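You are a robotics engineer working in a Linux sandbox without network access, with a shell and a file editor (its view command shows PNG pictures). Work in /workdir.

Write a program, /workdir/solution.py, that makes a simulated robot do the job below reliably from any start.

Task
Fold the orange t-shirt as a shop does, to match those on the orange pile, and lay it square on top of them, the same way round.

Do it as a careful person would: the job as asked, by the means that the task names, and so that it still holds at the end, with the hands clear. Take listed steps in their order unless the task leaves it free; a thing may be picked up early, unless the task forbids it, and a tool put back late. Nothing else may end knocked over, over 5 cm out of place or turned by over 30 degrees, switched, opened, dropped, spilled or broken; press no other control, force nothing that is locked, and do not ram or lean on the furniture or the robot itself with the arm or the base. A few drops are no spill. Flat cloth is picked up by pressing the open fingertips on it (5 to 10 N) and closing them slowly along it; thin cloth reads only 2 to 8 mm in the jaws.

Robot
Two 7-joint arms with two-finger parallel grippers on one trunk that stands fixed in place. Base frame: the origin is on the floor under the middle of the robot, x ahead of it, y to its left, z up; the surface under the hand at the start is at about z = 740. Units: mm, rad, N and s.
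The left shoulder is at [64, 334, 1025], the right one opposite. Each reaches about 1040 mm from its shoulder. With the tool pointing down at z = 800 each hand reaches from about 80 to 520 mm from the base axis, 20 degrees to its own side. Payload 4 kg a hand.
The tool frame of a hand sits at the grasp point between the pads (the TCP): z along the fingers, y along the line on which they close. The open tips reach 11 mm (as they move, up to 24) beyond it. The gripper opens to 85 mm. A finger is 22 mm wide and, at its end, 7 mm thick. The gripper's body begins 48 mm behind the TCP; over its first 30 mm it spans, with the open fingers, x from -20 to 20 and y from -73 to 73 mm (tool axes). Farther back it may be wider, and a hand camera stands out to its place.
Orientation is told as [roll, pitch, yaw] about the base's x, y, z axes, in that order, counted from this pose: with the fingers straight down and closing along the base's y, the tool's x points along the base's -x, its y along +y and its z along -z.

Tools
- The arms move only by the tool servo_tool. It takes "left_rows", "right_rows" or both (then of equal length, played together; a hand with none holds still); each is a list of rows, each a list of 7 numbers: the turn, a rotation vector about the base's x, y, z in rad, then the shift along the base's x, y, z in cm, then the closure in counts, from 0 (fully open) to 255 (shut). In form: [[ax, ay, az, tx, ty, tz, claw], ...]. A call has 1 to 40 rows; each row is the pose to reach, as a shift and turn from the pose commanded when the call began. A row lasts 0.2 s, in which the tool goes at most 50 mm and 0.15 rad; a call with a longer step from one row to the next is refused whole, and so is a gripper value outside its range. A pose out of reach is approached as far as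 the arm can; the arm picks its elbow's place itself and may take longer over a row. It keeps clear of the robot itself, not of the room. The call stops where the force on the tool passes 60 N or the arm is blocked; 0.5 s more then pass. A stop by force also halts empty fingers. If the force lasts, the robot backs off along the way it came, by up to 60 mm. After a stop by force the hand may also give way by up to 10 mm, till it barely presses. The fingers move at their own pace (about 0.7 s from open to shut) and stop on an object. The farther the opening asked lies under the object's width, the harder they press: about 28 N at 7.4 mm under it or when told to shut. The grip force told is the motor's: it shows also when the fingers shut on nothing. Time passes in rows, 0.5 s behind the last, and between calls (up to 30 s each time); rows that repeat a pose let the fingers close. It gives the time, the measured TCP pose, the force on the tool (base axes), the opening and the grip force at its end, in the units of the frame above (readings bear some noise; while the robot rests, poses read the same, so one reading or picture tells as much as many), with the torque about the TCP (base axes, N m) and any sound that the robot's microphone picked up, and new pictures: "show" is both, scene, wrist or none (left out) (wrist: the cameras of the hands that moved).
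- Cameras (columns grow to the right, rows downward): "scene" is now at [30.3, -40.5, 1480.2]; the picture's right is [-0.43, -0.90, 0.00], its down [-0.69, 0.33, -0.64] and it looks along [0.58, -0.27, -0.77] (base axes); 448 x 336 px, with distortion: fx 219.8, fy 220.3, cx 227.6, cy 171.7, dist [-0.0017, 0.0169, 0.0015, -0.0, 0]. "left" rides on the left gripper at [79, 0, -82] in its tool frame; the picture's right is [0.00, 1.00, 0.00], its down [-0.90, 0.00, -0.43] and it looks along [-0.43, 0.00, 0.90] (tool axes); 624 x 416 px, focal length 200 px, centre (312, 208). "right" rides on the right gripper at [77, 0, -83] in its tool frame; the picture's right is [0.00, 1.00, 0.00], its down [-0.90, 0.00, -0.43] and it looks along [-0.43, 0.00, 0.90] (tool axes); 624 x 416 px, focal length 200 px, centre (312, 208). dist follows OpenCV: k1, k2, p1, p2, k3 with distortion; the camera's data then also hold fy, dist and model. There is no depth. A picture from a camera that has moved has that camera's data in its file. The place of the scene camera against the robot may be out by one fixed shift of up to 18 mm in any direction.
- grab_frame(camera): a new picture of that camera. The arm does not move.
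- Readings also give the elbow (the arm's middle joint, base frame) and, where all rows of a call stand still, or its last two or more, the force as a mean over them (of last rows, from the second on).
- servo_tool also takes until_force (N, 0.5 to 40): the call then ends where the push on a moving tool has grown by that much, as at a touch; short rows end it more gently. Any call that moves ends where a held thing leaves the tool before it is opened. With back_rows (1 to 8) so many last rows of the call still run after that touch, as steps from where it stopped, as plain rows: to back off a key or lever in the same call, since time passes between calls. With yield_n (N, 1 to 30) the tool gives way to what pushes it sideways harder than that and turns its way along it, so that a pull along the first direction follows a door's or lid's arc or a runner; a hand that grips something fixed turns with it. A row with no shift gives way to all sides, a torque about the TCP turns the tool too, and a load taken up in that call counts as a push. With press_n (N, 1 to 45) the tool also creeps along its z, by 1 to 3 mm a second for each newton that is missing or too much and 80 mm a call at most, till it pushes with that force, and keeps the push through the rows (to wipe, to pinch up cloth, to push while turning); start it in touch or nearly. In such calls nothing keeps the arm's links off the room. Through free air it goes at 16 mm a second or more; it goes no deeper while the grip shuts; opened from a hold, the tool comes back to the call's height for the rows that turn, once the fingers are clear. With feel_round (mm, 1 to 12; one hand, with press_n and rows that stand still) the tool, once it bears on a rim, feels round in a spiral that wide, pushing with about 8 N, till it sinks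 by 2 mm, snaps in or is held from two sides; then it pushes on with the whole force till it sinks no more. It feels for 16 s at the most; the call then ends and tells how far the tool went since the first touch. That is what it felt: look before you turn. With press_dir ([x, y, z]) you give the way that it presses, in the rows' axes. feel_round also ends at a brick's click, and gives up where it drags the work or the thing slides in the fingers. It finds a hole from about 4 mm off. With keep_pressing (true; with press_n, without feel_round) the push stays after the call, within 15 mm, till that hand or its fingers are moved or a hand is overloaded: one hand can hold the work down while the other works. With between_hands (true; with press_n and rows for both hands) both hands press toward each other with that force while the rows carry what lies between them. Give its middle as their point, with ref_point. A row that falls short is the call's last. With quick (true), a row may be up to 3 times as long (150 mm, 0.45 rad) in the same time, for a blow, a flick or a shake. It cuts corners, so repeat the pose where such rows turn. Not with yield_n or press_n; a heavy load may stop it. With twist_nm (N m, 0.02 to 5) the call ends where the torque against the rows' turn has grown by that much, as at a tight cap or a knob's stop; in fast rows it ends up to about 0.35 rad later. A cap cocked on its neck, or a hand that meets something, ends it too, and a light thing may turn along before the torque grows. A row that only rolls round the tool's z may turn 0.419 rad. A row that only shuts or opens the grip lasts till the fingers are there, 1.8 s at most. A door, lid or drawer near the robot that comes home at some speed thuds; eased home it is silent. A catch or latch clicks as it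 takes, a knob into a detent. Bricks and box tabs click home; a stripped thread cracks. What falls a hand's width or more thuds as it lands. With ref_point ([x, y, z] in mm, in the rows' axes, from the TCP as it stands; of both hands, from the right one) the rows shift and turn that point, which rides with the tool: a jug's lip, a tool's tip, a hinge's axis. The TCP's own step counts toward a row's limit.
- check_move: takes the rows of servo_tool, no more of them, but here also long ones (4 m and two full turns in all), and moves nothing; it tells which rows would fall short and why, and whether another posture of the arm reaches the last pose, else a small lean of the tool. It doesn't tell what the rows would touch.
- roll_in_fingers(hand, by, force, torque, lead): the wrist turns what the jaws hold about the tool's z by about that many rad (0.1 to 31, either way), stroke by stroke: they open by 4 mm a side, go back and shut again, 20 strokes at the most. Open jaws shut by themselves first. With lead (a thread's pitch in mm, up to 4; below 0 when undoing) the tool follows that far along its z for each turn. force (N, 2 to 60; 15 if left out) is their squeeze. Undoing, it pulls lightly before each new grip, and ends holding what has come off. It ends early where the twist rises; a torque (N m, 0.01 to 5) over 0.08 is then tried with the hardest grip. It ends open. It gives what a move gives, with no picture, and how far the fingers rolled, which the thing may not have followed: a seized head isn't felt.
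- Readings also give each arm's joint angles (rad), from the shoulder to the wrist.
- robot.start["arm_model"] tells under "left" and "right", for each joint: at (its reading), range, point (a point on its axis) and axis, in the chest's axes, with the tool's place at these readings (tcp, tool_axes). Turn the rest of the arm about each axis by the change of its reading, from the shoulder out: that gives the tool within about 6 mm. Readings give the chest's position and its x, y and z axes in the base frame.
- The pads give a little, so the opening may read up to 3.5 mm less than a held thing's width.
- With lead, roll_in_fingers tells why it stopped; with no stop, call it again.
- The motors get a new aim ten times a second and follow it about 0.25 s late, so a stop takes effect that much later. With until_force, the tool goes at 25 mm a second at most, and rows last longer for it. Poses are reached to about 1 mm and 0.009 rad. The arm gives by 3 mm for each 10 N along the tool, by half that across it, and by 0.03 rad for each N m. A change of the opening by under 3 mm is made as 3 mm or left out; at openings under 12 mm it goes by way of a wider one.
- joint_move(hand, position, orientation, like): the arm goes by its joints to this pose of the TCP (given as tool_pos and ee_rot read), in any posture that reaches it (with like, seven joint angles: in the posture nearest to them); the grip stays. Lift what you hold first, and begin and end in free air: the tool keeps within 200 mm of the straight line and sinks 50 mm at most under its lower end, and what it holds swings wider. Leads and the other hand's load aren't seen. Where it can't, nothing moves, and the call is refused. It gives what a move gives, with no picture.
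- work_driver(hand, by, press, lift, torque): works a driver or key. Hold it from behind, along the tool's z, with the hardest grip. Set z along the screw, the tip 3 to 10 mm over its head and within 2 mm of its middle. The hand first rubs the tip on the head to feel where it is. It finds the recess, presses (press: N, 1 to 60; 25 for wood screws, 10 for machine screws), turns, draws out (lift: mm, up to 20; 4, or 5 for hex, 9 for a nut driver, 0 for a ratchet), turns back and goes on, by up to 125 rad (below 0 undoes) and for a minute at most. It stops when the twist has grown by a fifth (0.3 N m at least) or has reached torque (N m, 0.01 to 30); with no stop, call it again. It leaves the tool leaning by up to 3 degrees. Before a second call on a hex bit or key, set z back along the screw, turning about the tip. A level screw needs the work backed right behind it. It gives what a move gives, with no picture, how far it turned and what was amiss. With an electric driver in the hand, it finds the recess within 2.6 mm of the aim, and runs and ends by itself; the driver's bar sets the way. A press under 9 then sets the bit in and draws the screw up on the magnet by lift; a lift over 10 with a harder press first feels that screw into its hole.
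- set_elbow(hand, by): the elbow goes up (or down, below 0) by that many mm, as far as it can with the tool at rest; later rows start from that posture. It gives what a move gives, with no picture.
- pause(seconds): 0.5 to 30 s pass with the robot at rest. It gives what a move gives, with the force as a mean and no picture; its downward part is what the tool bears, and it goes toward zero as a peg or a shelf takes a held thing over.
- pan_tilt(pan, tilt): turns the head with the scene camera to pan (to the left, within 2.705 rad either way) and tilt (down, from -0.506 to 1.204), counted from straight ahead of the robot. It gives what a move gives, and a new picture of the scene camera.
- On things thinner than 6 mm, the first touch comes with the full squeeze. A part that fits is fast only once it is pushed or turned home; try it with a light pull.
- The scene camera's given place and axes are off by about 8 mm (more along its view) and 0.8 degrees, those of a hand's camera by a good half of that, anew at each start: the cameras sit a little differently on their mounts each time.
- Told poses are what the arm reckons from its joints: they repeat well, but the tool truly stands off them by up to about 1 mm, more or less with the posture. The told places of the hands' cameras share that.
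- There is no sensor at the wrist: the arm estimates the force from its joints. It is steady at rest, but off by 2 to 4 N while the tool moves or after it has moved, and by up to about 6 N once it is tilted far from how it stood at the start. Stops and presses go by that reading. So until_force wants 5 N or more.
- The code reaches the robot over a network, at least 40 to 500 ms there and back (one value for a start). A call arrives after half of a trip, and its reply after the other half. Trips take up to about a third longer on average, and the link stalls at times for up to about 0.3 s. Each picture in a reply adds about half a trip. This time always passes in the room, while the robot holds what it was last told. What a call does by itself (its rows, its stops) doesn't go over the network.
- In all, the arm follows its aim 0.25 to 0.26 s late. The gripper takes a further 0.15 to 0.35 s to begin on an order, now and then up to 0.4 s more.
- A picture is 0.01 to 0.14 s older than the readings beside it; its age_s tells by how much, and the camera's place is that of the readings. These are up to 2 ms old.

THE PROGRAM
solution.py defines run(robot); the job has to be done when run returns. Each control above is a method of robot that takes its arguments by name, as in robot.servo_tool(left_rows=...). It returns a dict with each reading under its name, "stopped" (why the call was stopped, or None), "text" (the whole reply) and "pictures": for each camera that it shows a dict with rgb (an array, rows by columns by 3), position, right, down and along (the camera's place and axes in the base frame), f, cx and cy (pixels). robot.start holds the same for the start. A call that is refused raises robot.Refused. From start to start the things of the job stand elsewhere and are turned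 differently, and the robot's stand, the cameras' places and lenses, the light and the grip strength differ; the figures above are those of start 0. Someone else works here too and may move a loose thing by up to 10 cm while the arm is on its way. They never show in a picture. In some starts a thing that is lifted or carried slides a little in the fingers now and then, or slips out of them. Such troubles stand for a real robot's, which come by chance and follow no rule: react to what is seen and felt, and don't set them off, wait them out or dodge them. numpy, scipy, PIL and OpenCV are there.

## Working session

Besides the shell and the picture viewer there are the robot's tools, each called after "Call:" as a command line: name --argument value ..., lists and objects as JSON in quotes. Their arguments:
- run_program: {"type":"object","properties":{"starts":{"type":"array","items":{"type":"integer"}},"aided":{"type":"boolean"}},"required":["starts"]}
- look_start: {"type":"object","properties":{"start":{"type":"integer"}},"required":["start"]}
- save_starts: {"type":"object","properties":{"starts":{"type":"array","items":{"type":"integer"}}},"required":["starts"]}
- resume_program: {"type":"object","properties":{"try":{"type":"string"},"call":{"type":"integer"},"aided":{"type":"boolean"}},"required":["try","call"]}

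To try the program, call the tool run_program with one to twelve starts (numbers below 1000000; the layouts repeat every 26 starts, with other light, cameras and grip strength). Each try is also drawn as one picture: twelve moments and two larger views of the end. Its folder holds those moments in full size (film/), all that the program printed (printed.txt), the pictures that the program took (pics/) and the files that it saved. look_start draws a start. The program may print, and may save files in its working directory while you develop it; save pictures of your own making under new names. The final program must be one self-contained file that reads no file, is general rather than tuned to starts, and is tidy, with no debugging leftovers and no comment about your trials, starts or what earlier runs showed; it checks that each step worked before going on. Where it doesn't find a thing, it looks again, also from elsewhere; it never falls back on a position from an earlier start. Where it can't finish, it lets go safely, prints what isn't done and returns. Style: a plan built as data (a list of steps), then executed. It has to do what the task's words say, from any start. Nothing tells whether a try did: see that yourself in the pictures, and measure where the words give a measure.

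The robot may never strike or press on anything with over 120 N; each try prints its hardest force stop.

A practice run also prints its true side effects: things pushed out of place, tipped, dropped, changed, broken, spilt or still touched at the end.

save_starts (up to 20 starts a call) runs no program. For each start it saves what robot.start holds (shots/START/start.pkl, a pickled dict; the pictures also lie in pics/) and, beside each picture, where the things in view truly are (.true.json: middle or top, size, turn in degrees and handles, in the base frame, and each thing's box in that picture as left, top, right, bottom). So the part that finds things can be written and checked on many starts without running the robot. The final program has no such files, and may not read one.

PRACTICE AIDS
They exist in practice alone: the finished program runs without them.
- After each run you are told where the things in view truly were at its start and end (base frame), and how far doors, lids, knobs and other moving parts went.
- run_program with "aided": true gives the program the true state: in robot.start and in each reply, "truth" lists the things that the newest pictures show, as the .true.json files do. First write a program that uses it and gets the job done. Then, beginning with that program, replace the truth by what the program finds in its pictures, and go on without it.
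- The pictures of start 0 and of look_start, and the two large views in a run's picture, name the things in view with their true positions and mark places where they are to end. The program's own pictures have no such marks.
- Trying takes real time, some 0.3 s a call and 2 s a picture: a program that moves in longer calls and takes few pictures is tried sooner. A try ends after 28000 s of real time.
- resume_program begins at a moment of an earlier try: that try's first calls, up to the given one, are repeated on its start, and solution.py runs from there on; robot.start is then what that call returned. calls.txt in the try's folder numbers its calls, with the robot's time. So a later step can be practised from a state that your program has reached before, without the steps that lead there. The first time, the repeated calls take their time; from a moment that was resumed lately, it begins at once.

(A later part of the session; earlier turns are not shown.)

```bash
cd /workdir; cat src/a_head* src/b_arms*
```

```text
"""Shakes out a crumpled t-shirt, folds it shop style and lays it on the pile of folded ones.

Lengths are in mm and angles in degrees, in the base frame, unless a name says otherwise.
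"""
import itertools
import math
import re
from dataclasses import dataclass, replace
from typing import Callable

import cv2
import numpy as np
from scipy import ndimage, optimize, stats
from scipy.spatial.transform import Rotation

LEFT, RIGHT = HANDS = ('left', 'right')
X, Y = np.eye(2)
UP = np.array([0., 0., 1.])
TABLE_Z = 740.


class Mishap(Exception):
    """A step did not do what it should; the hands let go and the job is taken up again."""


def vec(*values):
    return np.array(values, float)


def norm(v):
    return float(np.linalg.norm(v))


def unit(v):
    return np.asarray(v, float) / max(norm(v), 1e-9)


def perp(v):
    return vec(-v[1], v[0])


def wrap(angle, period=360.):
    return (angle + period / 2) % period - period / 2


def bearing(v):
    return math.degrees(math.atan2(v[1], v[0]))


def toward(angle):
    return vec(math.cos(math.radians(angle)), math.sin(math.radians(angle)))


def above(xy, height):
    """The point that high over the table."""
    return vec(xy[0], xy[1], TABLE_Z + height)


# ---------------------------------------------------------------- arms

SHOULDER = {LEFT: vec(60, 335, 1025), RIGHT: vec(60, -335, 1025)}
SIDE = {LEFT: 1., RIGHT: -1.}
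OTHER = {LEFT: RIGHT, RIGHT: LEFT}
UPPER_ARM, FOREARM, WRIST_TO_TCP = 420., 315., 309.
FINGERS_DOWN = np.diag([-1., 1., -1.])
ROW_SECONDS = 0.2
OPEN, SHUT = 85., 0.
LEANS = np.array([(a, b) for a in range(-120, 121, 8) for b in range(-120, 121, 8) if math.hypot(a, b) <= 120], float)


@dataclass
class Aim:
    """Where the fingertips go. Yaw is the camera's side; lean swings the fingers from straight down."""
    tip: np.ndarray = None
    yaw: float = None
    lean: np.ndarray = None
    firm: bool = False
    gap: float = None


def tip_reach(gap):
    """How far the fingertips stand beyond the TCP at that opening."""
    return min(24., math.sqrt(57.15 ** 2 - (gap / 2 - 4.9) ** 2) - 32.)


def tool_axes(yaw, lean):
    lean = np.radians(np.asarray(lean, float))
    swing = Rotation.from_rotvec(np.stack([lean[..., 1], -lean[..., 0], 0 * lean[..., 0]], -1))
    return swing.as_matrix() @ Rotation.from_euler('z', yaw + 180, degrees=True).as_matrix() @ FINGERS_DOWN


def heading(hand, point):
    return bearing(np.asarray(point)[:2] - SHOULDER[hand][:2])


def nearest_yaw(hand, point, closing):
    """Of the two yaws that close the fingers along a line, the one with the camera away from the shoulder."""
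    ahead = heading(hand, point)
    return ahead + wrap(bearing(closing) + 90 - ahead, 180)


def posture(hand, tip, axes):
    """Elbow-up joint angles (rad) for tool poses, with the wrist's distance and its level part from the shoulder."""
    wrist = tip - (WRIST_TO_TCP + 24) * axes[..., 2] - SHOULDER[hand]
    level = np.maximum(np.hypot(wrist[..., 0], wrist[..., 1]), 1e-6)
    span = np.linalg.norm(wrist, axis=-1)
    d = np.clip(span, 150, UPPER_ARM + FOREARM - 1)
    shoulder = np.arctan2(level, wrist[..., 2]) - np.arccos((UPPER_ARM ** 2 + d * d - FOREARM ** 2) / (2 * UPPER_ARM * d))
    elbow = np.arccos((d * d - UPPER_ARM ** 2 - FOREARM ** 2) / (2 * UPPER_ARM * FOREARM))
    turn = np.arctan2(wrist[..., 1], wrist[..., 0])
    forearm = Rotation.from_euler('ZY', np.stack([turn, shoulder + elbow], -1)).as_matrix()
    m = np.swapaxes(forearm, -1, -2) @ axes
    roll = np.arctan2(m[..., 1, 2], m[..., 0, 2])
    bend = np.arccos(np.clip(m[..., 2, 2], -1, 1))
    spin = np.arctan2(-m[..., 2, 1], m[..., 2, 0])
    s = SIDE[hand]
    return np.stack([-s * turn, shoulder, 0 * turn, elbow, s * roll, bend, s * spin], -1), span, level


def strain(hand, tip, axes):
    """Zero for a pose that the arm takes with ease; about one where it nears a limit or the table, or swings out."""
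    joints, span, level = posture(hand, tip, axes)
    joints = np.degrees(joints)
    body = tip[2] - 75 * axes[..., 2, 2] - 65 * np.abs(axes[..., 2, 1]) - 22 * np.abs(axes[..., 2, 0])
    camera = tip[2] - 105 * axes[..., 2, 2] + 85 * axes[..., 2, 0] - 30 - 35 * np.abs(axes[..., 2, 1])
    outward = SIDE[hand] * (tip[1] - (WRIST_TO_TCP + 24) * axes[..., 1, 2]) - max(SIDE[hand] * tip[1], SHOULDER[LEFT][1])
    over = [(outward - 75) / 50, (span - 700) / 22, (300 - span) / 35, (190 - level) / 70, (joints[..., 5] - 103) / 9,
            (28 - joints[..., 5]) / 14, (np.abs(joints[..., 4]) - 85) / 35, (np.abs(joints[..., 6]) - 140) / 22,
            (TABLE_Z + 14 - np.minimum(body, camera)) / 8]
    return sum(np.maximum(o, 0) ** 2 for o in over)


def skeleton(hand, tip, axes):
    """Points along the upper arm, forearm and hand in the elbow-up posture."""
    joints = posture(hand, tip, axes)[0]
    turn, tilt = -SIDE[hand] * joints[..., 0], joints[..., 1]
    elbow = SHOULDER[hand] + UPPER_ARM * np.stack([np.sin(tilt) * np.cos(turn), np.sin(tilt) * np.sin(turn), np.cos(tilt)], -1)
    wrist = tip - (WRIST_TO_TCP + 24) * axes[..., 2]
    links = [(SHOULDER[hand], elbow), (elbow, wrist), (wrist, tip - 60 * axes[..., 2])]
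    return np.stack([a + share * (b - a) for a, b in links for share in (.25, .5, .75, 1.)], -2)


def crowding(points, others):
    """Zero while two arms' skeletons keep well apart; about one where the robot would soon refuse to go on."""
    apart = np.linalg.norm(points[..., :, None, :] - others[..., None, :, :], axis=-1).min((-1, -2))
    return np.maximum((190 - apart) / 35, 0) ** 2


def least_strain(hand, tip):
    return float(strain(hand, tip, tool_axes(heading(hand, tip), LEANS)).min())


def choose_leans(hand, aims, others):
    """Leans along a path that keep the arm at ease and off the other one, near the wished ones and smooth.

    Returns the aims with those leans and the worst discomfort on the way."""
    options, pains, back = [np.array([aims[0].lean])], [None], []
    total = np.zeros(1)
    for last, aim, other in zip(aims, aims[1:], others[1:]):
        leans = np.array([aim.lean]) if aim.firm else np.vstack([aim.lean, LEANS])
        axes = tool_axes(aim.yaw, leans)
        pain, unwished = strain(hand, aim.tip, axes), np.sum((leans - aim.lean) ** 2, 1) / 40 ** 2
        keep = np.argsort(40 * pain + unwished)[:200]
        leans, pain = leans[keep], pain[keep]
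        pain += crowding(skeleton(hand, aim.tip, axes[keep]), skeleton(OTHER[hand], other.tip, tool_axes(other.yaw, other.lean)))
        change = np.sum((leans[:, None] - options[-1]) ** 2, -1) / (3 * (norm(aim.tip - last.tip) + 30))
        back.append(np.argmin(change + total, 1))
        total = 40 * pain + unwished[keep] + np.min(change + total, 1)
        options.append(leans)
        pains.append(pain)
    pick, chosen, worst = int(np.argmin(total)), [], 0.
    for k in range(len(aims) - 1, 0, -1):
        chosen.append(replace(aims[k], lean=options[k][pick]))
        worst = max(worst, pains[k][pick])
        pick = back[k - 1][pick]
    return [aims[0]] + chosen[::-1], worst


def blend(a, b, share):
    return Aim(a.tip + share * (b.tip - a.tip), a.yaw + share * (b.yaw - a.yaw), a.lean + share * (b.lean - a.lean),
               a.firm and b.firm if share < 1 else b.firm, a.gap + share * (b.gap - a.gap))


def complete(hand, last, aim):
    """Fills in what an Aim leaves open."""
    gap = last.gap if aim.gap is None else aim.gap
    if aim.tip is None:
        return replace(last, gap=gap)
    ahead = heading(hand, aim.tip)
    return Aim(np.array(aim.tip, float), last.yaw if aim.yaw is None else ahead + wrap(aim.yaw - ahead),
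               np.zeros(2) if aim.lean is None else np.array(aim.lean, float), aim.firm, gap)


def route(start, legs):
    """Waypoints for each hand that moves, where each leg ends among them, and the worst discomfort.

    A leg maps hands to an Aim or a list of them, and may give a speed (mm/s) and a least number of rows."""
    hands = [hand for hand in HANDS if any(hand in leg for leg in legs)]
    wished, ends = {hand: [start[hand]] for hand in hands}, []
    for leg in legs:
        lists = {h: leg[h] if isinstance(leg[h], list) else [leg[h]] for h in hands if h in leg}
        for k in range(max([len(aims) for aims in lists.values()], default=1)):
            lasts = {h: wished[h][-1] for h in hands}
            goals = {h: complete(h, lasts[h], lists[h][k] if h in lists else Aim()) for h in hands}
            parts = max(1, math.ceil(max(norm(goals[h].tip - lasts[h].tip) for h in hands) / 100))
            for h in hands:
                wished[h] += [blend(lasts[h], goals[h], (i + 1) / parts) for i in range(parts)]
        ends.append(len(wished[hands[0]]) - 1)
    plans = []
    for order in itertools.permutations(hands):
        paths, worst = {h: wished.get(h, [start[h]] * (ends[-1] + 1)) for h in HANDS}, {}
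        for hand in order + order[:-1]:
            paths[hand], worst[hand] = choose_leans(hand, wished[hand], paths[OTHER[hand]])
        unwished = np.mean([np.sum((aim.lean - wish.lean) ** 2) for h in hands for aim, wish in zip(paths[h], wished[h])])
        plans.append((max(worst.values()), unwished / 40 ** 2, {hand: paths[hand] for hand in hands}))
    worst, _, paths = min(plans, key=lambda plan: 4 * plan[0] + plan[1])
    return paths, ends, worst


class Arms:
    """Turns fingertip paths into servo rows and keeps track of what was commanded."""

    def __init__(self, robot):
        self.robot = robot
        self.reading = robot.start
        self.holding = set()
        self.aim = {}
        for hand in HANDS:
            self.adopt(hand, OPEN if self.gap(hand) > 80 else self.gap(hand))

    def gap(self, hand):
        return self.reading[hand + '_finger_gap']

    def tip(self, hand):
        return self.aim[hand].tip.copy()

    def adopt(self, hand, gap):
        """Takes the measured pose as the commanded one."""
        axes = Rotation.from_euler('xyz', self.reading[hand + '_ee_rot']).as_matrix() @ FINGERS_DOWN
        tip = np.array(self.reading[hand + '_tool_pos']) + tip_reach(gap) * axes[:, 2]
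        lean = unit(axes[:2, 2]) * math.degrees(math.acos(np.clip(-axes[2, 2], -1, 1)))
        yaw = bearing((tool_axes(0, lean).T @ axes)[:2, 0] * vec(1, -1))
        ahead = heading(hand, tip)
        self.aim[hand] = Aim(tip, ahead + wrap(yaw - ahead), lean, True, gap)

    @staticmethod
    def pose(aim):
        axes = tool_axes(aim.yaw, aim.lean)
        return aim.tip - tip_reach(aim.gap) * axes[:, 2], axes

    def miss(self, hand):
        position, axes = self.pose(self.aim[hand])
        reached = Rotation.from_euler('xyz', self.reading[hand + '_ee_rot']).as_matrix() @ FINGERS_DOWN
        return norm(position - self.reading[hand + '_tool_pos']) + 100 * Rotation.from_matrix(axes @ reached.T).magnitude()

    def swing_to(self, hand, aim):
        """Goes to a pose in free air by the joints, ending with the elbow up."""
        position, axes = self.pose(aim)
        self.reading = self.robot.joint_move(
            hand=hand, position=position.tolist(),
            orientation=Rotation.from_matrix(axes @ FINGERS_DOWN).as_euler('xyz').tolist(),
            like=posture(hand, aim.tip, axes)[0].tolist())
        self.adopt(hand, self.aim[hand].gap)

    def settle(self):
        """Brings back an arm that has drifted from its elbow-up posture toward its limits or the other arm."""
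        for hand, aim in self.aim.items():
            axes = self.pose(aim)[1]
            off = np.abs(posture(hand, aim.tip, axes)[0] - self.reading[hand + '_joint angles'])
            sunk = skeleton(hand, aim.tip, axes)[3, 2] - self.reading[hand + '_elbow'][2]
            if max(off[0], off[4]) > 1.7 and hand not in self.holding and aim.tip[2] > TABLE_Z + 150:
                self.swing_to(hand, aim)
            elif sunk > 15:
                self.reading = self.robot.set_elbow(hand=hand, by=float(sunk))

    def plan(self, legs):
        """The aims of the rows, one for each 0.2 s."""
        paths, ends, _ = route(self.aim, legs)
        hands = list(paths)
        rows = {hand: [] for hand in hands}
        for leg, first, last in zip(legs, [0] + ends, ends):
            speed = leg.get('speed', 420.)
            clock = np.cumsum([0.] + [max(self.seconds(paths[h][i], paths[h][i + 1], speed) for h in hands)
                                      for i in range(first, last)])
            count = max(leg.get('rows', 1), math.ceil(clock[-1] / ROW_SECONDS - 0.01))
            for place in np.interp(np.linspace(0, clock[-1], count + 1)[1:], clock, np.arange(first, last + 1)):
                i = min(int(place), last - 1)
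                for hand in hands:
                    row = blend(paths[hand][i], paths[hand][i + 1], place - i)
                    rows[hand].append(row if leg.get('ramp') else replace(row, gap=paths[hand][last].gap))
        return rows

    def seconds(self, a, b, speed):
        (p, r), (q, s) = self.pose(a), self.pose(replace(b, gap=a.gap))
        turn = max(Rotation.from_matrix(s @ r.T).magnitude(), math.radians(abs(b.yaw - a.yaw)))
        return max(norm(b.tip - a.tip) / speed, norm(q - p) / 600, turn / 1.1, 1e-4)

    def move(self, *legs, slack=22., **options):
        """Plays the legs. Raises Mishap where a hand ends short of its place, is stopped or loses the cloth."""
        rows, setbacks = self.plan(legs), 0
        goals = {hand: aims[-1] for hand, aims in rows.items()}
        while True:
            count = len(next(iter(rows.values())))
            done = self.play({hand: aims[:40] for hand, aims in rows.items()},
                             {name: value for name, value in options.items() if name != 'show' or count <= 40})
            if done == count or self.reading['stopped'] or setbacks > 4:
                break
            rows = {hand: aims[done:] for hand, aims in rows.items()}
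            if done < min(count, 40):
                setbacks += 1
                self.settle()
                rows = self.plan([{'ramp': True, 'speed': 250, **{hand: aims[::-3][::-1] for hand, aims in rows.items()}}])
        if 'until_force' not in options:
            for hand, goal in goals.items():
                if norm(self.tip(hand) - goal.tip) > slack or abs(self.gap(hand) - goal.gap) > 25:
                    raise Mishap(self.reading['stopped'] or f'the {hand} hand fell short of its place')
        return self.reading

    def play(self, rows, options):
        """Makes one servo call and returns how many of its rows were played."""
        call = dict(options)
        for hand, aims in rows.items():
            poses = [self.pose(aim) for aim in [self.aim[hand]] + aims]
            call[hand + '_rows'] = [
                [*Rotation.from_matrix(r @ poses[0][1].T).as_rotvec().tolist(), *((p - poses[0][0]) / 10).tolist(),
                 int(np.clip(round(255 * (1 - aim.gap / OPEN)), 0, 255))] for (p, r), aim in zip(poses[1:], aims)]
            if any(norm(q - p) > 49 or Rotation.from_matrix(s @ r.T).magnitude() > 0.147
                   for (p, r), (q, s) in zip(poses, poses[1:])):
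                call['quick'] = True
        self.reading = self.robot.servo_tool(**call)
        cut = [int(row) for row in re.findall(r'out of reach[^\n]*?row (\d+)', self.reading['text'])]
        done = min(cut + [len(aims) for aims in rows.values()])
        for hand, aims in rows.items():
            self.aim[hand] = replace(aims[done - 1], firm=True)
            if self.reading['stopped']:
                self.adopt(hand, SHUT if self.gap(hand) < 12 else self.gap(hand))
            elif cut or self.miss(hand) > 14:
                self.adopt(hand, self.aim[hand].gap)
        lost = [hand for hand in self.holding if self.aim[hand].gap == SHUT and self.gap(hand) < .6]
        if lost:
            self.holding -= set(lost)
            raise Mishap(f'the {lost[0]} hand has no cloth in it')
        return done
```

```bash
cd /workdir; cat src/c_moves* src/c_sight* src/d_shapes*
```

```text
# ---------------------------------------------------------------- handling cloth

@dataclass
class Grip:
    """A pinch at `point`: one finger stands there while the other sweeps in from outside.

    `outs` lists the bearings from which it may come, each with what it counts against it."""
    point: np.ndarray
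    outs: list
    gap: float
    floor: float = 0.


def contact_options(hand, grip):
    """Aims for a grip, which lean only so that both fingertips stay level, with their costs and skeletons."""
    tip, tilts = above(grip.point, grip.floor - 2.), np.arange(-64., 65., 4.)
    options, costs, points = [], [], []
    for (out, penalty), quarter in itertools.product(grip.outs, (90, -90)):
        yaw = out + quarter
        leans = tilts[:, None] * toward(yaw)
        axes = tool_axes(yaw, leans)
        options += [(Aim(tip + 11 * abs(math.sin(math.radians(tilt))) * UP, yaw, lean, True), toward(out))
                    for tilt, lean in zip(tilts, leans)]
        costs.append(penalty + 40 * strain(hand, tip + 12 * UP, axes) + (tilts / 40) ** 2
                     + (wrap(yaw - heading(hand, tip)) / 150) ** 2)
        points.append(skeleton(hand, tip, axes))
    costs, points = np.concatenate(costs), np.concatenate(points)
    keep = np.argsort(costs)[:90]
    return [options[k] for k in keep], costs[keep], points[keep]


def contacts(grips):
    """The easiest aim and way out for one grip or two at once, and what they cost."""
    options = {hand: contact_options(hand, grip) for hand, grip in grips.items()}
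    if len(options) == 1:
        (hand, (choices, costs, _)), = options.items()
        return {hand: choices[0]}, float(costs[0])
    (lefts, left_costs, left_points), (rights, right_costs, right_points) = options[LEFT], options[RIGHT]
    costs = left_costs[:, None] + right_costs + 20 * crowding(left_points[:, None], right_points[None])
    i, j = np.unravel_index(np.argmin(costs), costs.shape)
    return {LEFT: lefts[i], RIGHT: rights[j]}, float(costs.min())


def pinch(arms, grips):
    """Presses the open fingertips on the cloth, closes them along it and lifts a little.

    A hand that gets too little cloth tries again farther in."""
    aims = contacts(grips)[0]
    missing = list(grips)
    for deeper, enough in ((0., 1.5), (12., 1.), (26., .6)):
        high, over, near, down, shut, up = {}, {}, {'speed': 200}, {'speed': 45}, {'ramp': True, 'rows': 4}, {'speed': 150}
        for hand in missing:
            (aim, out), gap = aims[hand], min(grips[hand].gap + deeper, OPEN)
            end = aim.tip - np.append(out, 0) * deeper
            start = end + np.append(out, 0) * gap / 2
            high[hand] = replace(aim, tip=start + 190 * UP, firm=False, gap=gap) if not deeper else Aim(gap=gap)
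            over[hand] = replace(aim, tip=start + 80 * UP)
            near[hand] = replace(aim, tip=start + 12 * UP)
            down[hand] = replace(aim, tip=start)
            shut[hand] = replace(aim, tip=end, gap=SHUT)
            up[hand] = replace(aim, tip=end + 25 * UP)
        arms.move({'rows': 3, **high}, over, slack=150.)
        arms.settle()
        if any(norm(arms.tip(hand) - aim.tip) > 10 for hand, aim in over.items()):
            arms.move(over)
        arms.move(near, down, shut, {'rows': 3}, up, slack=35.)
        arms.holding |= {hand for hand in missing if arms.gap(hand) >= enough}
        missing = [hand for hand in missing if hand not in arms.holding]
        if not missing:
            return
    raise Mishap(f'the {missing[0]} hand got no cloth')


def arc(start, end, rise, heights, steps=8):
    """Aims along the half ellipse on which an edge goes over, between two heights."""
    angles = np.linspace(0, math.pi, steps + 1)[1:]
    return [Aim(above(start + share * (end - start), heights[0] + share * (heights[1] - heights[0]) + rise * math.sin(angle)))
            for angle, share in zip(angles, (1 - np.cos(angles)) / 2)]


def release(arms, way):
    """The legs that open the fingers a little and draw them off the cloth's edge along `way`."""
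    hands, arms.holding = arms.holding, set()

    def shifted(along, up):
        return {hand: replace(arms.aim[hand], tip=arms.tip(hand) + np.append(way * along, up), gap=None, firm=up < 50)
                for hand in hands}
    return [{'rows': 3, **{hand: Aim(gap=30.) for hand in hands}}, {'speed': 120, **shifted(35, 6)}, shifted(45, 100)]


# ---------------------------------------------------------------- cameras

CAMERAS = ('left', 'right', 'scene')
MOUNT_PLAY = {'left': (5., .008), 'right': (5., .008), 'scene': (14., .015)}
TABLE_TINT = (.82, .84)
PIXEL = 2.5


class View:
    """A picture, white-balanced on the green table and sorted into cloth and table.

    `fixes` holds each camera's measured offset on its mount."""

    def __init__(self, name, picture, fixes):
        self.name, self.picture, self.fixes = name, picture, fixes
        self.rgb = picture['rgb'].astype(np.float32)
        r, g, b = cv2.split(cv2.GaussianBlur(self.rgb, (0, 0), .6) + 1)
        greenish = (g * g > 1.17 * r * b) & (g > .92 * r) & (g > 50)
        if greenish.mean() > .04:
            r, b = (c * share / np.median((c / g)[greenish]) for c, share in zip((r, b), TABLE_TINT))
        self.cloth = ((r > 1.38 * g) & (r > 1.7 * b) & (r > 45)).astype(np.float32)
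        self.table = ((g * g > 1.17 * r * b) & (g > 1.02 * r) & (g > 36)).astype(np.float32)

    def place(self, fix=None):
        """The camera's position and its axes (right, down, along) as rows."""
        fix = self.fixes[self.name] if fix is None else fix
        axes = np.array([self.picture[key] for key in ('right', 'down', 'along')])
        return self.picture['position'] + fix[:3] @ axes, Rotation.from_rotvec(fix[3:]).as_matrix() @ axes

    def lookup(self, points):
        """Column and row for each point of a level plane, and the pixels that fall on a square mm there."""
        (position, axes), p = self.place(), self.picture
        x, y, depth = np.moveaxis(((points - position) @ axes.T).astype(np.float32), -1, 0)
        ahead, depth = depth > 20, np.maximum(depth, 20)
        x, y = np.clip(x / depth, -3, 3), np.clip(y / depth, -3, 3)
        k1, k2, p1, p2, k3 = (float(k) for k in p.get('dist', [0.] * 5))
        r2 = x * x + y * y
        radial = 1 + r2 * (k1 + r2 * (k2 + r2 * k3))
        columns = p['cx'] + p['f'] * (x * radial + 2 * p1 * x * y + p2 * (r2 + 2 * x * x))
        rows = p['cy'] + p.get('fy', p['f']) * (y * radial + p1 * (r2 + 2 * y * y) + 2 * p2 * x * y)
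        density = p['f'] ** 2 * max(position[2] - points[0, 0, 2], 0.) / depth ** 3
        return np.where(ahead, columns, -9).astype(np.float32), rows.astype(np.float32), density.astype(np.float32)

    def from_above(self, points, *layers):
        columns, rows, density = self.lookup(points)
        return [density] + [cv2.remap(layer, columns, rows, cv2.INTER_LINEAR) for layer in layers]


def level_grid(low, high, height, step=PIXEL):
    x, y = np.meshgrid(*(np.arange(a, b, step) for a, b in zip(low, high)), indexing='ij')
    return np.stack([x, y, np.full_like(x, TABLE_Z + height)], -1)


def disc(radius):
    return cv2.getStructuringElement(cv2.MORPH_ELLIPSE, (2 * radius + 1,) * 2)


def grain(view, grid, kind):
    """The fine pattern of the table or the cloth as seen from above, and where there is one."""
    region = cv2.erode(cv2.morphologyEx(kind, cv2.MORPH_CLOSE, disc(2)), disc(2))
    density, grey, seen = view.from_above(grid, np.log(view.rgb.mean(-1) + 5), region)
    seen = ((seen > .99) & (density > .015)).astype(np.float32)
    fine, coarse = (cv2.GaussianBlur(grey * seen, (0, 0), s) / (cv2.GaussianBlur(seen, (0, 0), s) + 1e-4) for s in (1.3, 7))
    return (fine - coarse) * seen, seen


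def matches(first, second, size=48, search=12):
    """Pairs of grid places at which two patterns show the same patch."""
    (a, seen_a), (b, seen_b), pairs = first, second, []
    for i in range(search, a.shape[0] - size - search, 30):
        for j in range(search, a.shape[1] - size - search, 30):
            if (seen_a * seen_b)[i:i + size, j:j + size].mean() < .85 if seen_a[i + size // 2, j + size // 2] else True:
                continue
            fit = cv2.matchTemplate(b[i - search:i + size + search, j - search:j + size + search],
                                    a[i:i + size, j:j + size], cv2.TM_CCOEFF_NORMED)
            k, m = np.unravel_index(np.argmax(fit), fit.shape)
            if fit[k, m] > .55 and 0 < k < 2 * search and 0 < m < 2 * search:
                fine = [(p[2] - p[0]) / (2 * (2 * p[1] - p[0] - p[2]) + 1e-9) for p in (fit[k - 1:k + 2, m], fit[k, m - 1:m + 2])]
                middle = vec(i, j) + (size - 1) / 2
                pairs.append((middle, middle + vec(k, m) - search + fine))
    return np.array(pairs)


def calibrate(views, fixes, low, high, step=3.):
    """Finds how each camera sits on its mount, so that all views of the table's pattern agree."""
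    grid = level_grid(low, high, 0., step)
    patterns = [grain(view, grid, view.table) for view in views]
    sightings = []
    for (a, first), (b, second) in itertools.combinations(zip(views, patterns), 2):
        pairs = matches(first, second)
        if len(pairs):
            spots = [np.column_stack([low + step * pairs[:, k], np.full(len(pairs), TABLE_Z)]) for k in (0, 1)]
            sightings.append([(view, (spot - view.place()[0]) @ view.place()[1].T) for view, spot in zip((a, b), spots)])
    play = np.repeat([MOUNT_PLAY[name] for name in CAMERAS], 3)

    def errors(scaled):
        trial = dict(zip(CAMERAS, (scaled * play).reshape(3, 6)))

        def landing(view, rays):
            position, axes = view.place(trial[view.name])
            rays = rays @ axes
            return position[:2] + rays[:, :2] * (TABLE_Z - position[2]) / rays[:, 2:]
        return np.concatenate([scaled] + [(landing(*a) - landing(*b)).ravel() / 2 for a, b in sightings])
    start = np.concatenate([fixes[name] for name in CAMERAS]) / play
    fixes.update(zip(CAMERAS, (optimize.least_squares(errors, start, loss='soft_l1').x * play).reshape(3, 6)))


class TopView:
    """What several views together show of the table: cloth, bare table, or neither where all are blocked.

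    A place counts as cloth only if it looks so at each of `heights`, which leaves out the sides of thick things."""

    def __init__(self, views, low, high, heights=(3.,), ignore=None):
        self.low, self.views = vec(*low), views
        grids = [level_grid(low, high, height) for height in heights]
        self.grid = grids[0]
        cloth, table = np.zeros((2,) + self.grid.shape[:2], np.float32)
        for view in views:
            weights, sees_cloth, sees_table = np.stack([view.from_above(grid, view.cloth, view.table) for grid in grids], 1)
            weight = np.minimum(weights[0], .4)
            if ignore is not None:
                sees_cloth *= ~self.shadow(view.place()[0], ignore)
            cloth += weight * sees_cloth.min(0)
            table += weight * sees_table.max(0)
        cloth, table = (cv2.GaussianBlur(votes, (0, 0), 1.) for votes in (cloth, table))
        self.cloth = (cloth > 1.3 * table) & (cloth > .002)
        self.table = ~self.cloth & (table > .002)

    def shadow(self, eye, corners):
        """The part of the table that a convex body hides from an eye."""
        drop = np.minimum(corners[:, 2:] - eye[2], -30.)
        spots = eye[:2] + (corners[:, :2] - eye[:2]) * (self.grid[0, 0, 2] - eye[2]) / drop
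        mask = np.zeros(self.grid.shape[:2], np.uint8)
        cv2.fillConvexPoly(mask, cv2.convexHull(np.round((spots - self.low) / PIXEL)[:, ::-1].astype(np.int32)), 1)
        return mask > 0

    def seen(self, points):
        """Whether each place was in sight of a camera."""
        return ndimage.map_coordinates(self.cloth | self.table, ((points - self.low) / PIXEL).T, order=0)

    def table_bounds(self):
        """The near right and the far left corner of as much of the table as is seen."""
        labels, count = ndimage.label(cv2.morphologyEx((self.table | self.cloth).astype(np.uint8), cv2.MORPH_OPEN, disc(6)))
        top = labels == 1 + np.argmax(ndimage.sum(self.table, labels, range(1, count + 1)))
        top &= self.table
        spans = [np.flatnonzero(top.sum(axis) * PIXEL > 120) for axis in (1, 0)]
        return [self.low + PIXEL * vec(spans[0][end], spans[1][end]) for end in (0, -1)]

    def pieces(self, least=6000.):
        """The separate patches of cloth on the table, largest first."""
        solid = cv2.morphologyEx(self.cloth.astype(np.uint8), cv2.MORPH_OPEN, disc(1))
        near_table = cv2.dilate(self.table.astype(np.uint8), disc(3)) > 0
        found = []
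        for contour in cv2.findContours(solid, cv2.RETR_EXTERNAL, cv2.CHAIN_APPROX_NONE)[0]:
            cells = contour[:, 0, ::-1]
            clear = near_table[cells[:, 0], cells[:, 1]]
            if cv2.contourArea(contour) * PIXEL ** 2 > least and clear.mean() > .25:
                found.append(Piece(self.low + PIXEL * cells, clear))
        return sorted(found, key=lambda piece: -piece.area)
# ---------------------------------------------------------------- shapes

@dataclass
class Frame:
    """A shirt's own axes on the table: u runs toward the collar, v across it, `skew` off square where the cloth is sheared."""
    origin: np.ndarray
    angle: float
    skew: float = 0.

    @property
    def axes(self):
        return np.array([toward(self.angle), toward(self.angle + 90 + self.skew)])

    def place(self, uv):
        return self.origin + np.asarray(uv, float) @ self.axes

    def moved(self, uv, turn=0.):
        return Frame(self.place(uv), self.angle + turn, self.skew)

    def local(self, xy):
        return (np.asarray(xy, float)[..., :2] - self.origin) @ np.linalg.inv(self.axes)


@dataclass
class Corner:
    point: np.ndarray
    out: np.ndarray
    turn: float


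class Piece:
    """The outline of a patch of cloth, counterclockwise in steps of 5 mm. `clear` marks where bare table borders it."""

    def __init__(self, points, clear):
        signed = cv2.contourArea(points.astype(np.float32), True)
        if signed < 0:
            points, clear = points[::-1], clear[::-1]
        points = ndimage.gaussian_filter1d(points, 1., axis=0, mode='wrap')
        way = np.concatenate([[0.], np.cumsum(np.linalg.norm(np.diff(points, axis=0), axis=1))])
        picks = np.minimum(np.searchsorted(way, np.arange(0., way[-1], 5.)), len(points) - 1)
        along = np.roll(points, -3, 0) - np.roll(points, 3, 0)
        self.normals = (along[:, ::-1] * vec(1, -1) / np.maximum(np.linalg.norm(along, axis=1), 1e-6)[:, None])[picks]
        self.points, self.clear = points[picks] + self.normals * PIXEL / 2, clear[picks]
        self.area = abs(signed) + way[-1] * PIXEL / 2
        moments = cv2.moments(self.points.astype(np.float32))
        self.centre = vec(moments['m10'], moments['m01']) / moments['m00']

    @property
    def edge(self):
        return self.points[self.clear]

    def corners(self, arm=9, least=40.):
        """Places where the outline turns outward by that many degrees or more."""
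        before, after = self.points - np.roll(self.points, arm, 0), np.roll(self.points, -arm, 0) - self.points
        turns = wrap(np.degrees(np.arctan2(after[:, 1], after[:, 0]) - np.arctan2(before[:, 1], before[:, 0])))
        peaks = (turns >= ndimage.maximum_filter1d(turns, 2 * arm + 1, mode='wrap')) & (turns > least)
        return [Corner(self.points[i], unit(unit(before[i]) - unit(after[i])), turns[i]) for i in np.flatnonzero(peaks)]

    def distance(self, points):
        return np.linalg.norm(self.points - np.asarray(points)[..., None, :], axis=-1).min(-1)

    def corner_at(self, point, arm=9):
        """The outline's nearest place to a point, with the way out of the cloth there."""
        i = int(np.argmin(np.linalg.norm(self.points - point, axis=1)))
        return Corner(self.points[i], unit(np.take(self.normals, range(i - arm, i + arm + 1), 0, mode='wrap').sum(0)), 0.)

    def farthest(self, way):
        return self.corner_at(self.points[np.argmax(self.points @ way)])


def border(pieces, frame, axis, sign, span):
    """Where the straight edge that faces along a frame's axis lies, at both ends of a span along that edge."""
    uv = frame.local(np.vstack([piece.edge[sign * piece.normals[piece.clear] @ frame.axes[axis] > .8] for piece in pieces]))
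    uv = uv[(uv[:, 1 - axis] > span[0]) & (uv[:, 1 - axis] < span[1])]
    if len(uv) < 10 or np.ptp(uv[:, 1 - axis]) < .35 * (span[1] - span[0]):
        raise Mishap('an edge of the shirt is not where it should be')
    slope, offset = stats.theilslopes(uv[:, axis], uv[:, 1 - axis], method='joint')[:2]
    return offset + slope * vec(*span)


class Pattern:
    """A known outline that can be laid over the edges seen."""
    STEP, MARGIN = 2., 160.

    def __init__(self, polygon):
        self.polygon = np.array(polygon, float)
        self.area = cv2.contourArea(self.polygon.astype(np.float32))
        self.middle = (self.polygon.min(0) + self.polygon.max(0)) / 2
        self.low = self.polygon.min(0) - self.MARGIN
        inside = np.zeros(((self.polygon.max(0) + self.MARGIN - self.low) / self.STEP).astype(int), np.uint8)
        cv2.fillPoly(inside, [np.round((self.polygon - self.low) / self.STEP)[:, ::-1].astype(np.int32)], 1)
        self.field = self.STEP * (ndimage.distance_transform_edt(1 - inside) - ndimage.distance_transform_edt(inside))

    def beyond(self, uv, order=1):
        """How far points lie outside the outline; below zero inside."""
        return ndimage.map_coordinates(self.field, np.moveaxis((uv - self.low) / self.STEP, -1, 0), order=order, mode='nearest')

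    def agreement(self, uv, blur, strict, order=1):
        beyond = self.beyond(uv, order)
        return np.mean(np.exp(-(beyond / blur) ** 2) - strict * np.clip((beyond - blur) / 30, 0, 2), -1)

    def fit(self, edge, guess, turn, shift, loose=False):
        """The frame, within that turn and shift of a guess, in which most edge points lie on the outline, and their share.

        `loose` cloth may be sheared, and points outside the outline count against it, since folds only take cloth away."""
        def frame(pose):
            axes = Frame(np.zeros(2), *pose[2:])
            return replace(axes, origin=pose[:2] - axes.place(self.middle))

        def misfit(pose, blur):
            return (frame(pose).skew / 60) ** 2 - self.agreement(frame(pose).local(edge), blur, loose)
        few = edge[::max(1, len(edge) // 110)]
        offsets = np.arange(-shift, shift + 1, max(shift / 9, 10.))
        middles = guess.place(self.middle) + np.stack(np.meshgrid(offsets, offsets), -1).reshape(-1, 2)
        seeds = []
        for angle in guess.angle + np.arange(-turn, turn + 1, 5.):
            tries = []
            for shape in [(angle, -10.), (angle, 0.), (angle, 10.)] if loose else [(angle,)]:
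                scores = self.agreement(Frame(np.zeros(2), *shape).local(few - middles[:, None]) + self.middle, 22., loose, 0)
                tries.append((scores.max(), np.append(middles[np.argmax(scores)], shape)))
            seeds.append(max(tries, key=lambda seed: seed[0]))
        peaks = ndimage.maximum_filter1d([score for score, _ in seeds], 5)
        seeds = sorted((seed for seed, peak in zip(seeds, peaks) if seed[0] >= peak), key=lambda seed: -seed[0])
        results = []
        for _, pose in seeds[:5]:
            steps = np.vstack([np.zeros(len(pose)), np.diag([8., 8., 2., 3.][:len(pose)])])
            for blur in (16., 8.):
                result = optimize.minimize(misfit, pose, (blur,), 'Nelder-Mead',
                                           options={'initial_simplex': pose + steps, 'xatol': .3, 'fatol': 1e-3})
                pose = result.x
            results.append((-result.fun, pose))
        score, pose = max(results, key=lambda result: result[0])
        return frame(pose), float(score)


def mirrored(half):
    return Pattern(half + [(u, -v) for u, v in half[::-1]])


HALF_SHIRT = [(0, 253), (392, 249), (376, 297), (478, 362), (557, 295), (602, 205), (650, 90), (668, 75), (649, 40)]
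SHIRT = mirrored(HALF_SHIRT)
FOLDED = mirrored([(-186, 105), (-177, 143), (148, 143), (168, 92), (180, 72), (166, 40)])
SHIRT_LENGTH, NECK_U, PRINT_U, HALF_HEM = 668., 649., 462., 253.
HALF_LENGTH, HALF_WIDTH, PILE_HEIGHT = 186., 143., 39.


def patches(views, frame, low, high, height):
    """Each view's shading (log of red) and cloth mask over a rectangle of a frame."""
    uv = level_grid(low, high, height)
    grid = np.dstack([frame.place(uv[..., :2]), uv[..., 2]])
    return [view.from_above(grid, np.log(view.rgb[..., 0] + 5), view.cloth)[1:] for view in views]


def shows_print(views, chest, height=3.):
    """Whether a line of print lies across a frame near its origin: short dark strokes, which a crease does not have."""
    for shade, cloth in patches(views, chest, (-110, -150), (110, 150), height):
        shade = ndimage.gaussian_filter(shade, (1.2, .6))
        strokes = np.minimum(*(ndimage.grey_closing(shade, size) - shade for size in ((1, 7), (15, 1))))
        strokes = ndimage.uniform_filter(strokes * (ndimage.minimum_filter(cloth, 7) > .9), (9, 20))
        line = ndimage.maximum_filter1d(strokes, 5, 0)
        if np.min([np.roll(line, shift, 1) for shift in (-22, 0, 22)], 0)[8:-8, 32:-32].max() > .022:
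            return True
    return False


def neckline(views, frame, height):
    """How strongly the dark arc of a collar shows at the forward end of a folded shirt."""
    depths = []
    for shade, cloth in patches(views, frame, (50, -45), (150, 45), height):
        if cloth.mean() > .97:
            profile = ndimage.gaussian_filter1d(shade.mean(1), 1.5)
            depths.append((ndimage.grey_closing(profile, 19) - profile).max())
    return float(np.mean(depths)) if depths else 0.


def spine(edge, frame, far):
    """The frame from the middle of the hem to the middle of the neck, their distance and how well the collar fits.

    It goes by the near side and by the collar up to v = `far`, since a shirt is seldom laid without some skew."""
    u, v = frame.local(edge).T
    collar, side = edge[(u > 590) & (v > -170) & (v < far)], v[(u > 20) & (u < 200) & (v < -170)]
    if len(collar) < 20 or len(side) < 15:
        raise Mishap('the collar and the hem are not both in sight')
    hem = frame.place((0, np.median(side) + HALF_HEM))
    fitted, score = SHIRT.fit(collar, frame, 5, 45)
    neck = fitted.place((NECK_U, 0))
    return Frame(hem, bearing(neck - hem)), norm(neck - hem), score


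def fullness(top, piece, frame, side):
    """The share of one half of the shirt's outline, from hem to collar, that lies where the pattern has it."""
    path = np.array([(0, 60)] + HALF_SHIRT[:-2], float) * (1, side)
    spots = frame.place(np.vstack([np.linspace(a, b, int(norm(b - a) / 15), endpoint=False) for a, b in zip(path, path[1:])]))
    seen = top.seen(spots)
    return float(np.sum(seen & (piece.distance(spots) < 20)) / max(seen.sum(), .6 * len(spots)))
```

```bash
cd /workdir; cat src/e_site* src/g_plan*
```

```text
# ---------------------------------------------------------------- the place of work

ROOM = vec(100, -1400), vec(1300, 1500)
FINGER_HALF, PILE_GIVE = 11., 4.


class Site:
    """The robot at its table: what it has seen there, and how it looks, picks grips and slides the pile."""

    def __init__(self, robot):
        self.robot, self.arms = robot, Arms(robot)
        self.fixes = {name: np.zeros(6) for name in CAMERAS}
        self.low, self.high = ROOM
        self.views = []
        self.middle = 0.
        self.pile = self.home = None
        self.pile_height = PILE_HEIGHT

    def keep(self, reading):
        self.views = [View(name, picture, self.fixes) for name, picture in reading['pictures'].items()]
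        return self.views

    def lookout(self, x, y):
        """An aim from which a hand's camera sees the table, clear of the wall beyond its right end."""
        return Aim(above((x, max(y, self.low[1] - 60)), 400), 0., vec(20, 0), gap=OPEN)

    def look(self, *legs, x=540., left=None, right=None):
        """Plays the legs, then lifts the hands to where their cameras see the work, and keeps the pictures."""
        ys = {LEFT: self.middle + 280 if left is None else left, RIGHT: self.middle - 280 if right is None else right}
        rise = {hand: replace(aim, tip=above(aim.tip, 200), firm=False) for hand, aim in self.arms.aim.items()
                if aim.tip[2] < TABLE_Z + 150 and not any(hand in leg for leg in legs)}
        self.keep(self.arms.move(*legs, *([rise] if rise else []), {hand: self.lookout(x, y) for hand, y in ys.items()},
                                 {'rows': 1}, show='both', slack=200.))
        self.arms.settle()

    def look_at_pile(self, *legs):
        x, y = self.pile.origin
        self.look(*legs, x=max(x - 150, 380.), left=max(y + 420, 100.), right=min(y + 60, max(y - 60, -800.)))

    def cloth(self, heights=(3.,)):
        """The top view of the table without the pile, and the patches of cloth in it, largest first."""
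        box = self.pile.place([(a * (HALF_LENGTH + 10), b * (HALF_WIDTH + 14)) for a in (-1, 1) for b in (-1, 1)])
        corners = np.array([above(xy, height) for xy in box for height in (0, PILE_HEIGHT)])
        top = TopView(self.views, self.low - 60, self.high + 60, heights, corners)
        pieces = top.pieces()
        if not pieces:
            raise Mishap('the shirt is not in sight')
        return top, pieces

    def find_pile(self, near=None):
        """Measures the pile anew round where it is expected; tells whether it was seen."""
        near = near or self.pile
        for piece in TopView(self.views, near.origin - 400, near.origin + 400, (8., self.pile_height - 5)).pieces(50000.):
            if len(piece.edge) > 150 and norm(piece.centre - near.origin) < 190:
                frame, score = FOLDED.fit(piece.edge, Frame(piece.centre, near.angle), 35, 30)
                if score > .4:
                    self.pile = frame
                    return True
        return False

    def on_pile(self, point, margin=0.):
        return bool(np.all(np.abs(self.pile.local(point)) < vec(HALF_LENGTH, HALF_WIDTH) + margin))

    def grip(self, point, out, gap, skew=45.):
        """A pinch that sweeps in from about `out`, by ways on which both fingers stand on the same level."""
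        point = np.clip(point, self.low + 12, self.high - 12)
        raised, outs = self.on_pile(point), []

        def level(spot):
            if raised:
                return self.on_pile(spot, -8.)
            return np.all(spot > self.low + 4) and np.all(spot < self.high - 4) and not self.on_pile(spot, 24.)
        for turn in np.linspace(-skew, skew, 2 * round(skew / 22) + 1):
            way = toward(bearing(out) + turn)
            blocked = not (level(point - 6 * way) and level(point + (gap + 6) * way))
            outs.append((bearing(way), (turn / 50) ** 2 + 200 * blocked))
        return Grip(point, outs, gap, PILE_HEIGHT * raised)

    def corner_grip(self, corner, depth, **options):
        return self.grip(corner.point - depth * corner.out, corner.out, depth + 18, **options)

    def slide_path(self, hand, side, offset, goal, others=None):
        """The cost and the aims of keeping a hand's open fingers along one side of the pile on its way.

        Both tips stay down at the table, to catch the lowest shirt. `others` are the other hand's aims at the same moments."""
        turn, paths = wrap(goal.angle - self.pile.angle), []
        tilts, sways = (grid.ravel() for grid in np.meshgrid(np.arange(-22., 21., 2.), np.arange(-4., 5., 2.)))
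        for quarter in (90, -90):
            aims, cost = [], float(quarter > 0)
            for k, share in enumerate(np.linspace(0, 1, 7)):
                frame = Frame(self.pile.origin + share * (goal.origin - self.pile.origin), self.pile.angle + share * turn)
                yaw, leans = frame.angle - quarter * side, np.column_stack([sways, -side * tilts]) @ frame.axes
                tip, axes = above(frame.place((offset, side * (HALF_WIDTH + FINGER_HALF - PILE_GIVE))), .5), tool_axes(yaw, leans)
                costs = 40 * strain(hand, tip, axes) + ((tilts - 10) / 15) ** 2 + (sways / 3) ** 2
                if others:
                    other = others[k]
                    costs += 10 * crowding(skeleton(hand, tip, axes), skeleton(OTHER[hand], other.tip, tool_axes(other.yaw, other.lean)))
                best = int(np.argmin(costs))
                tilt, sway = np.sin(np.radians([tilts[best], sways[best]]))
                tip += np.append(side * frame.axes[1] * 30 * max(-tilt, 0), FINGER_HALF * abs(tilt) + 46 * abs(sway))
                aims.append(Aim(tip, yaw, leans[best], True, OPEN))
                cost += costs[best] / 4
            twists = [wrap(aim.yaw - heading(hand, aim.tip)) for aim in aims]
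            paths.append((cost + 1000 * (np.abs(np.diff(twists)).max() > 180), aims))
        return min(paths, key=lambda path: path[0])

    def slide_pile(self, goal, sides, offsets):
        """Slides the pile to a frame with the open fingers of one hand behind it, or of both hands at its two sides."""
        arms, choices = self.arms, []
        for offset in offsets:
            costs, paths = {}, {}
            for hand in list(sides) * len(sides):
                costs[hand], paths[hand] = self.slide_path(hand, sides[hand], offset, goal, paths.get(OTHER[hand]))
            choices.append((sum(costs.values()), paths))
        paths = min(choices, key=lambda choice: choice[0])[1]

        def beside(end, frame, off, up):
            return {hand: replace(paths[hand][end], tip=paths[hand][end].tip + np.append(side * off * frame.axes[1], up), firm=up < 100)
                    for hand, side in sides.items()}
        for off in (26, 52):
            arms.move(beside(0, self.pile, off + 4, 220), beside(0, self.pile, off, 85), slack=60.)
            arms.settle()
            arms.move({'speed': 200, **beside(0, self.pile, off, 60)})
            if not arms.move({'speed': 60, **beside(0, self.pile, off, 3)}, until_force=14.)['stopped']:
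                break
        else:
            raise Mishap('the fingers met something beside the pile')
        self.pile, start = goal, self.pile
        arms.move({'speed': 60, **beside(0, start, 0, 0)}, {'speed': 130, **paths}, {'rows': 1}, slack=40.)
        self.look_at_pile({'speed': 120, **beside(-1, goal, 26, 2)}, beside(-1, goal, 30, 150))
        if not self.find_pile():
            raise Mishap('the pile is not where it was slid')

    def side_toward(self, way):
        return 1. if self.pile.axes[1] @ way > 0 else -1.

    def push_pile(self, goal):
        """Pushes the pile sideways with whichever hand does it more easily."""
        side = self.side_toward(self.pile.origin - goal.origin)
        ys = [frame.origin[1] + side * HALF_WIDTH for frame in (self.pile, goal)]
        hand = min(HANDS if min(ys) - 330 > self.low[1] - 60 else [RIGHT], key=lambda h: self.slide_path(h, side, 0., goal)[0])
        other = OTHER[hand]
        y = max(SIDE[other] * y for y in ys) + 430
        if SIDE[other] * self.arms.tip(other)[1] < y:
            self.arms.move({other: self.lookout(420, SIDE[other] * min(y, 800.))}, slack=200.)
        self.slide_pile(goal, {hand: side}, (-25., -5.))

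    def carry_pile(self, goal):
        """Turns and shifts the pile between both hands."""
        side = self.side_toward(Y - X)
        self.slide_pile(goal, {LEFT: side, RIGHT: -side}, (0., 25., 50.))

    def let_go(self):
        """Lays down what is held, over the middle of the work, and lifts the hands clear."""
        arms = self.arms
        try:
            if arms.holding and max(arms.tip(hand)[2] for hand in arms.holding) > TABLE_Z + 110:
                arms.move({hand: Aim(above((560, self.middle + SIDE[hand] * (200 if hand in arms.holding else 420)),
                                           60 if hand in arms.holding else 380), gap=None if hand in arms.holding else OPEN)
                           for hand in HANDS}, slack=300.)
        except (Mishap, self.robot.Refused):
            pass
        arms.holding = set()
        arms.move({'rows': 3, **{hand: Aim(gap=max(arms.aim[hand].gap, 40.)) for hand in HANDS}})
        self.look()


# ---------------------------------------------------------------- the plan

@dataclass
class Step:
    """`fallback` is how many steps to go back where a mishap has also undone the step before."""
    goal: str
    do: Callable
    check: Callable
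    fallback: int = 0


PLAN = [
    Step('find the table, the pile and the shirt', Job.survey, Job.check_survey),
    Step('make room on the table', Job.make_room, Job.check_room),
    Step('lay the shirt out face down', Job.open_out, Job.check_open, 1),
    Step('fold in the far side', Job.fold_far_side, Job.check_far_side, 2),
    Step('fold in the near sleeve', Job.fold_sleeve, Job.check_sleeve, 3),
    Step('fold in the near side', Job.fold_near_side, Job.check_strip, 4),
    Step('fold the collar half over', Job.fold_length, Job.check_packet, 5),
    Step('set the pile in line with the shirt', Job.turn_pile, Job.check_berth, 6),
    Step('draw the shirt onto the pile', Job.stack, Job.check_stack, 7),
    Step('put the pile back', Job.put_pile_back, Job.check_home),
]
MOST_MISHAPS = 12


def succeeds(job, action):
    try:
        action(job)
    except (Mishap, job.robot.Refused) as trouble:
        print(f'setback: {trouble}')
        return False
    return True


def execute(job, index=0):
    """Works through the plan; returns the steps that are left undone."""
    mishaps = 0
    while index < len(PLAN) and mishaps <= MOST_MISHAPS:
        step = PLAN[index]
        if succeeds(job, step.do) and succeeds(job, step.check):
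            index += 1
            continue
        mishaps += 1
        succeeds(job, Job.let_go)
        if step.fallback and not succeeds(job, PLAN[index - 1].check):
            index -= step.fallback
    return PLAN[index:]


def run(robot):
    job = Job(robot)
    undone = execute(job)
    if undone and job.home:
        succeeds(job, Job.put_pile_back)
    print('not done: ' + '; '.join(step.goal for step in undone) if undone else 'done')
```

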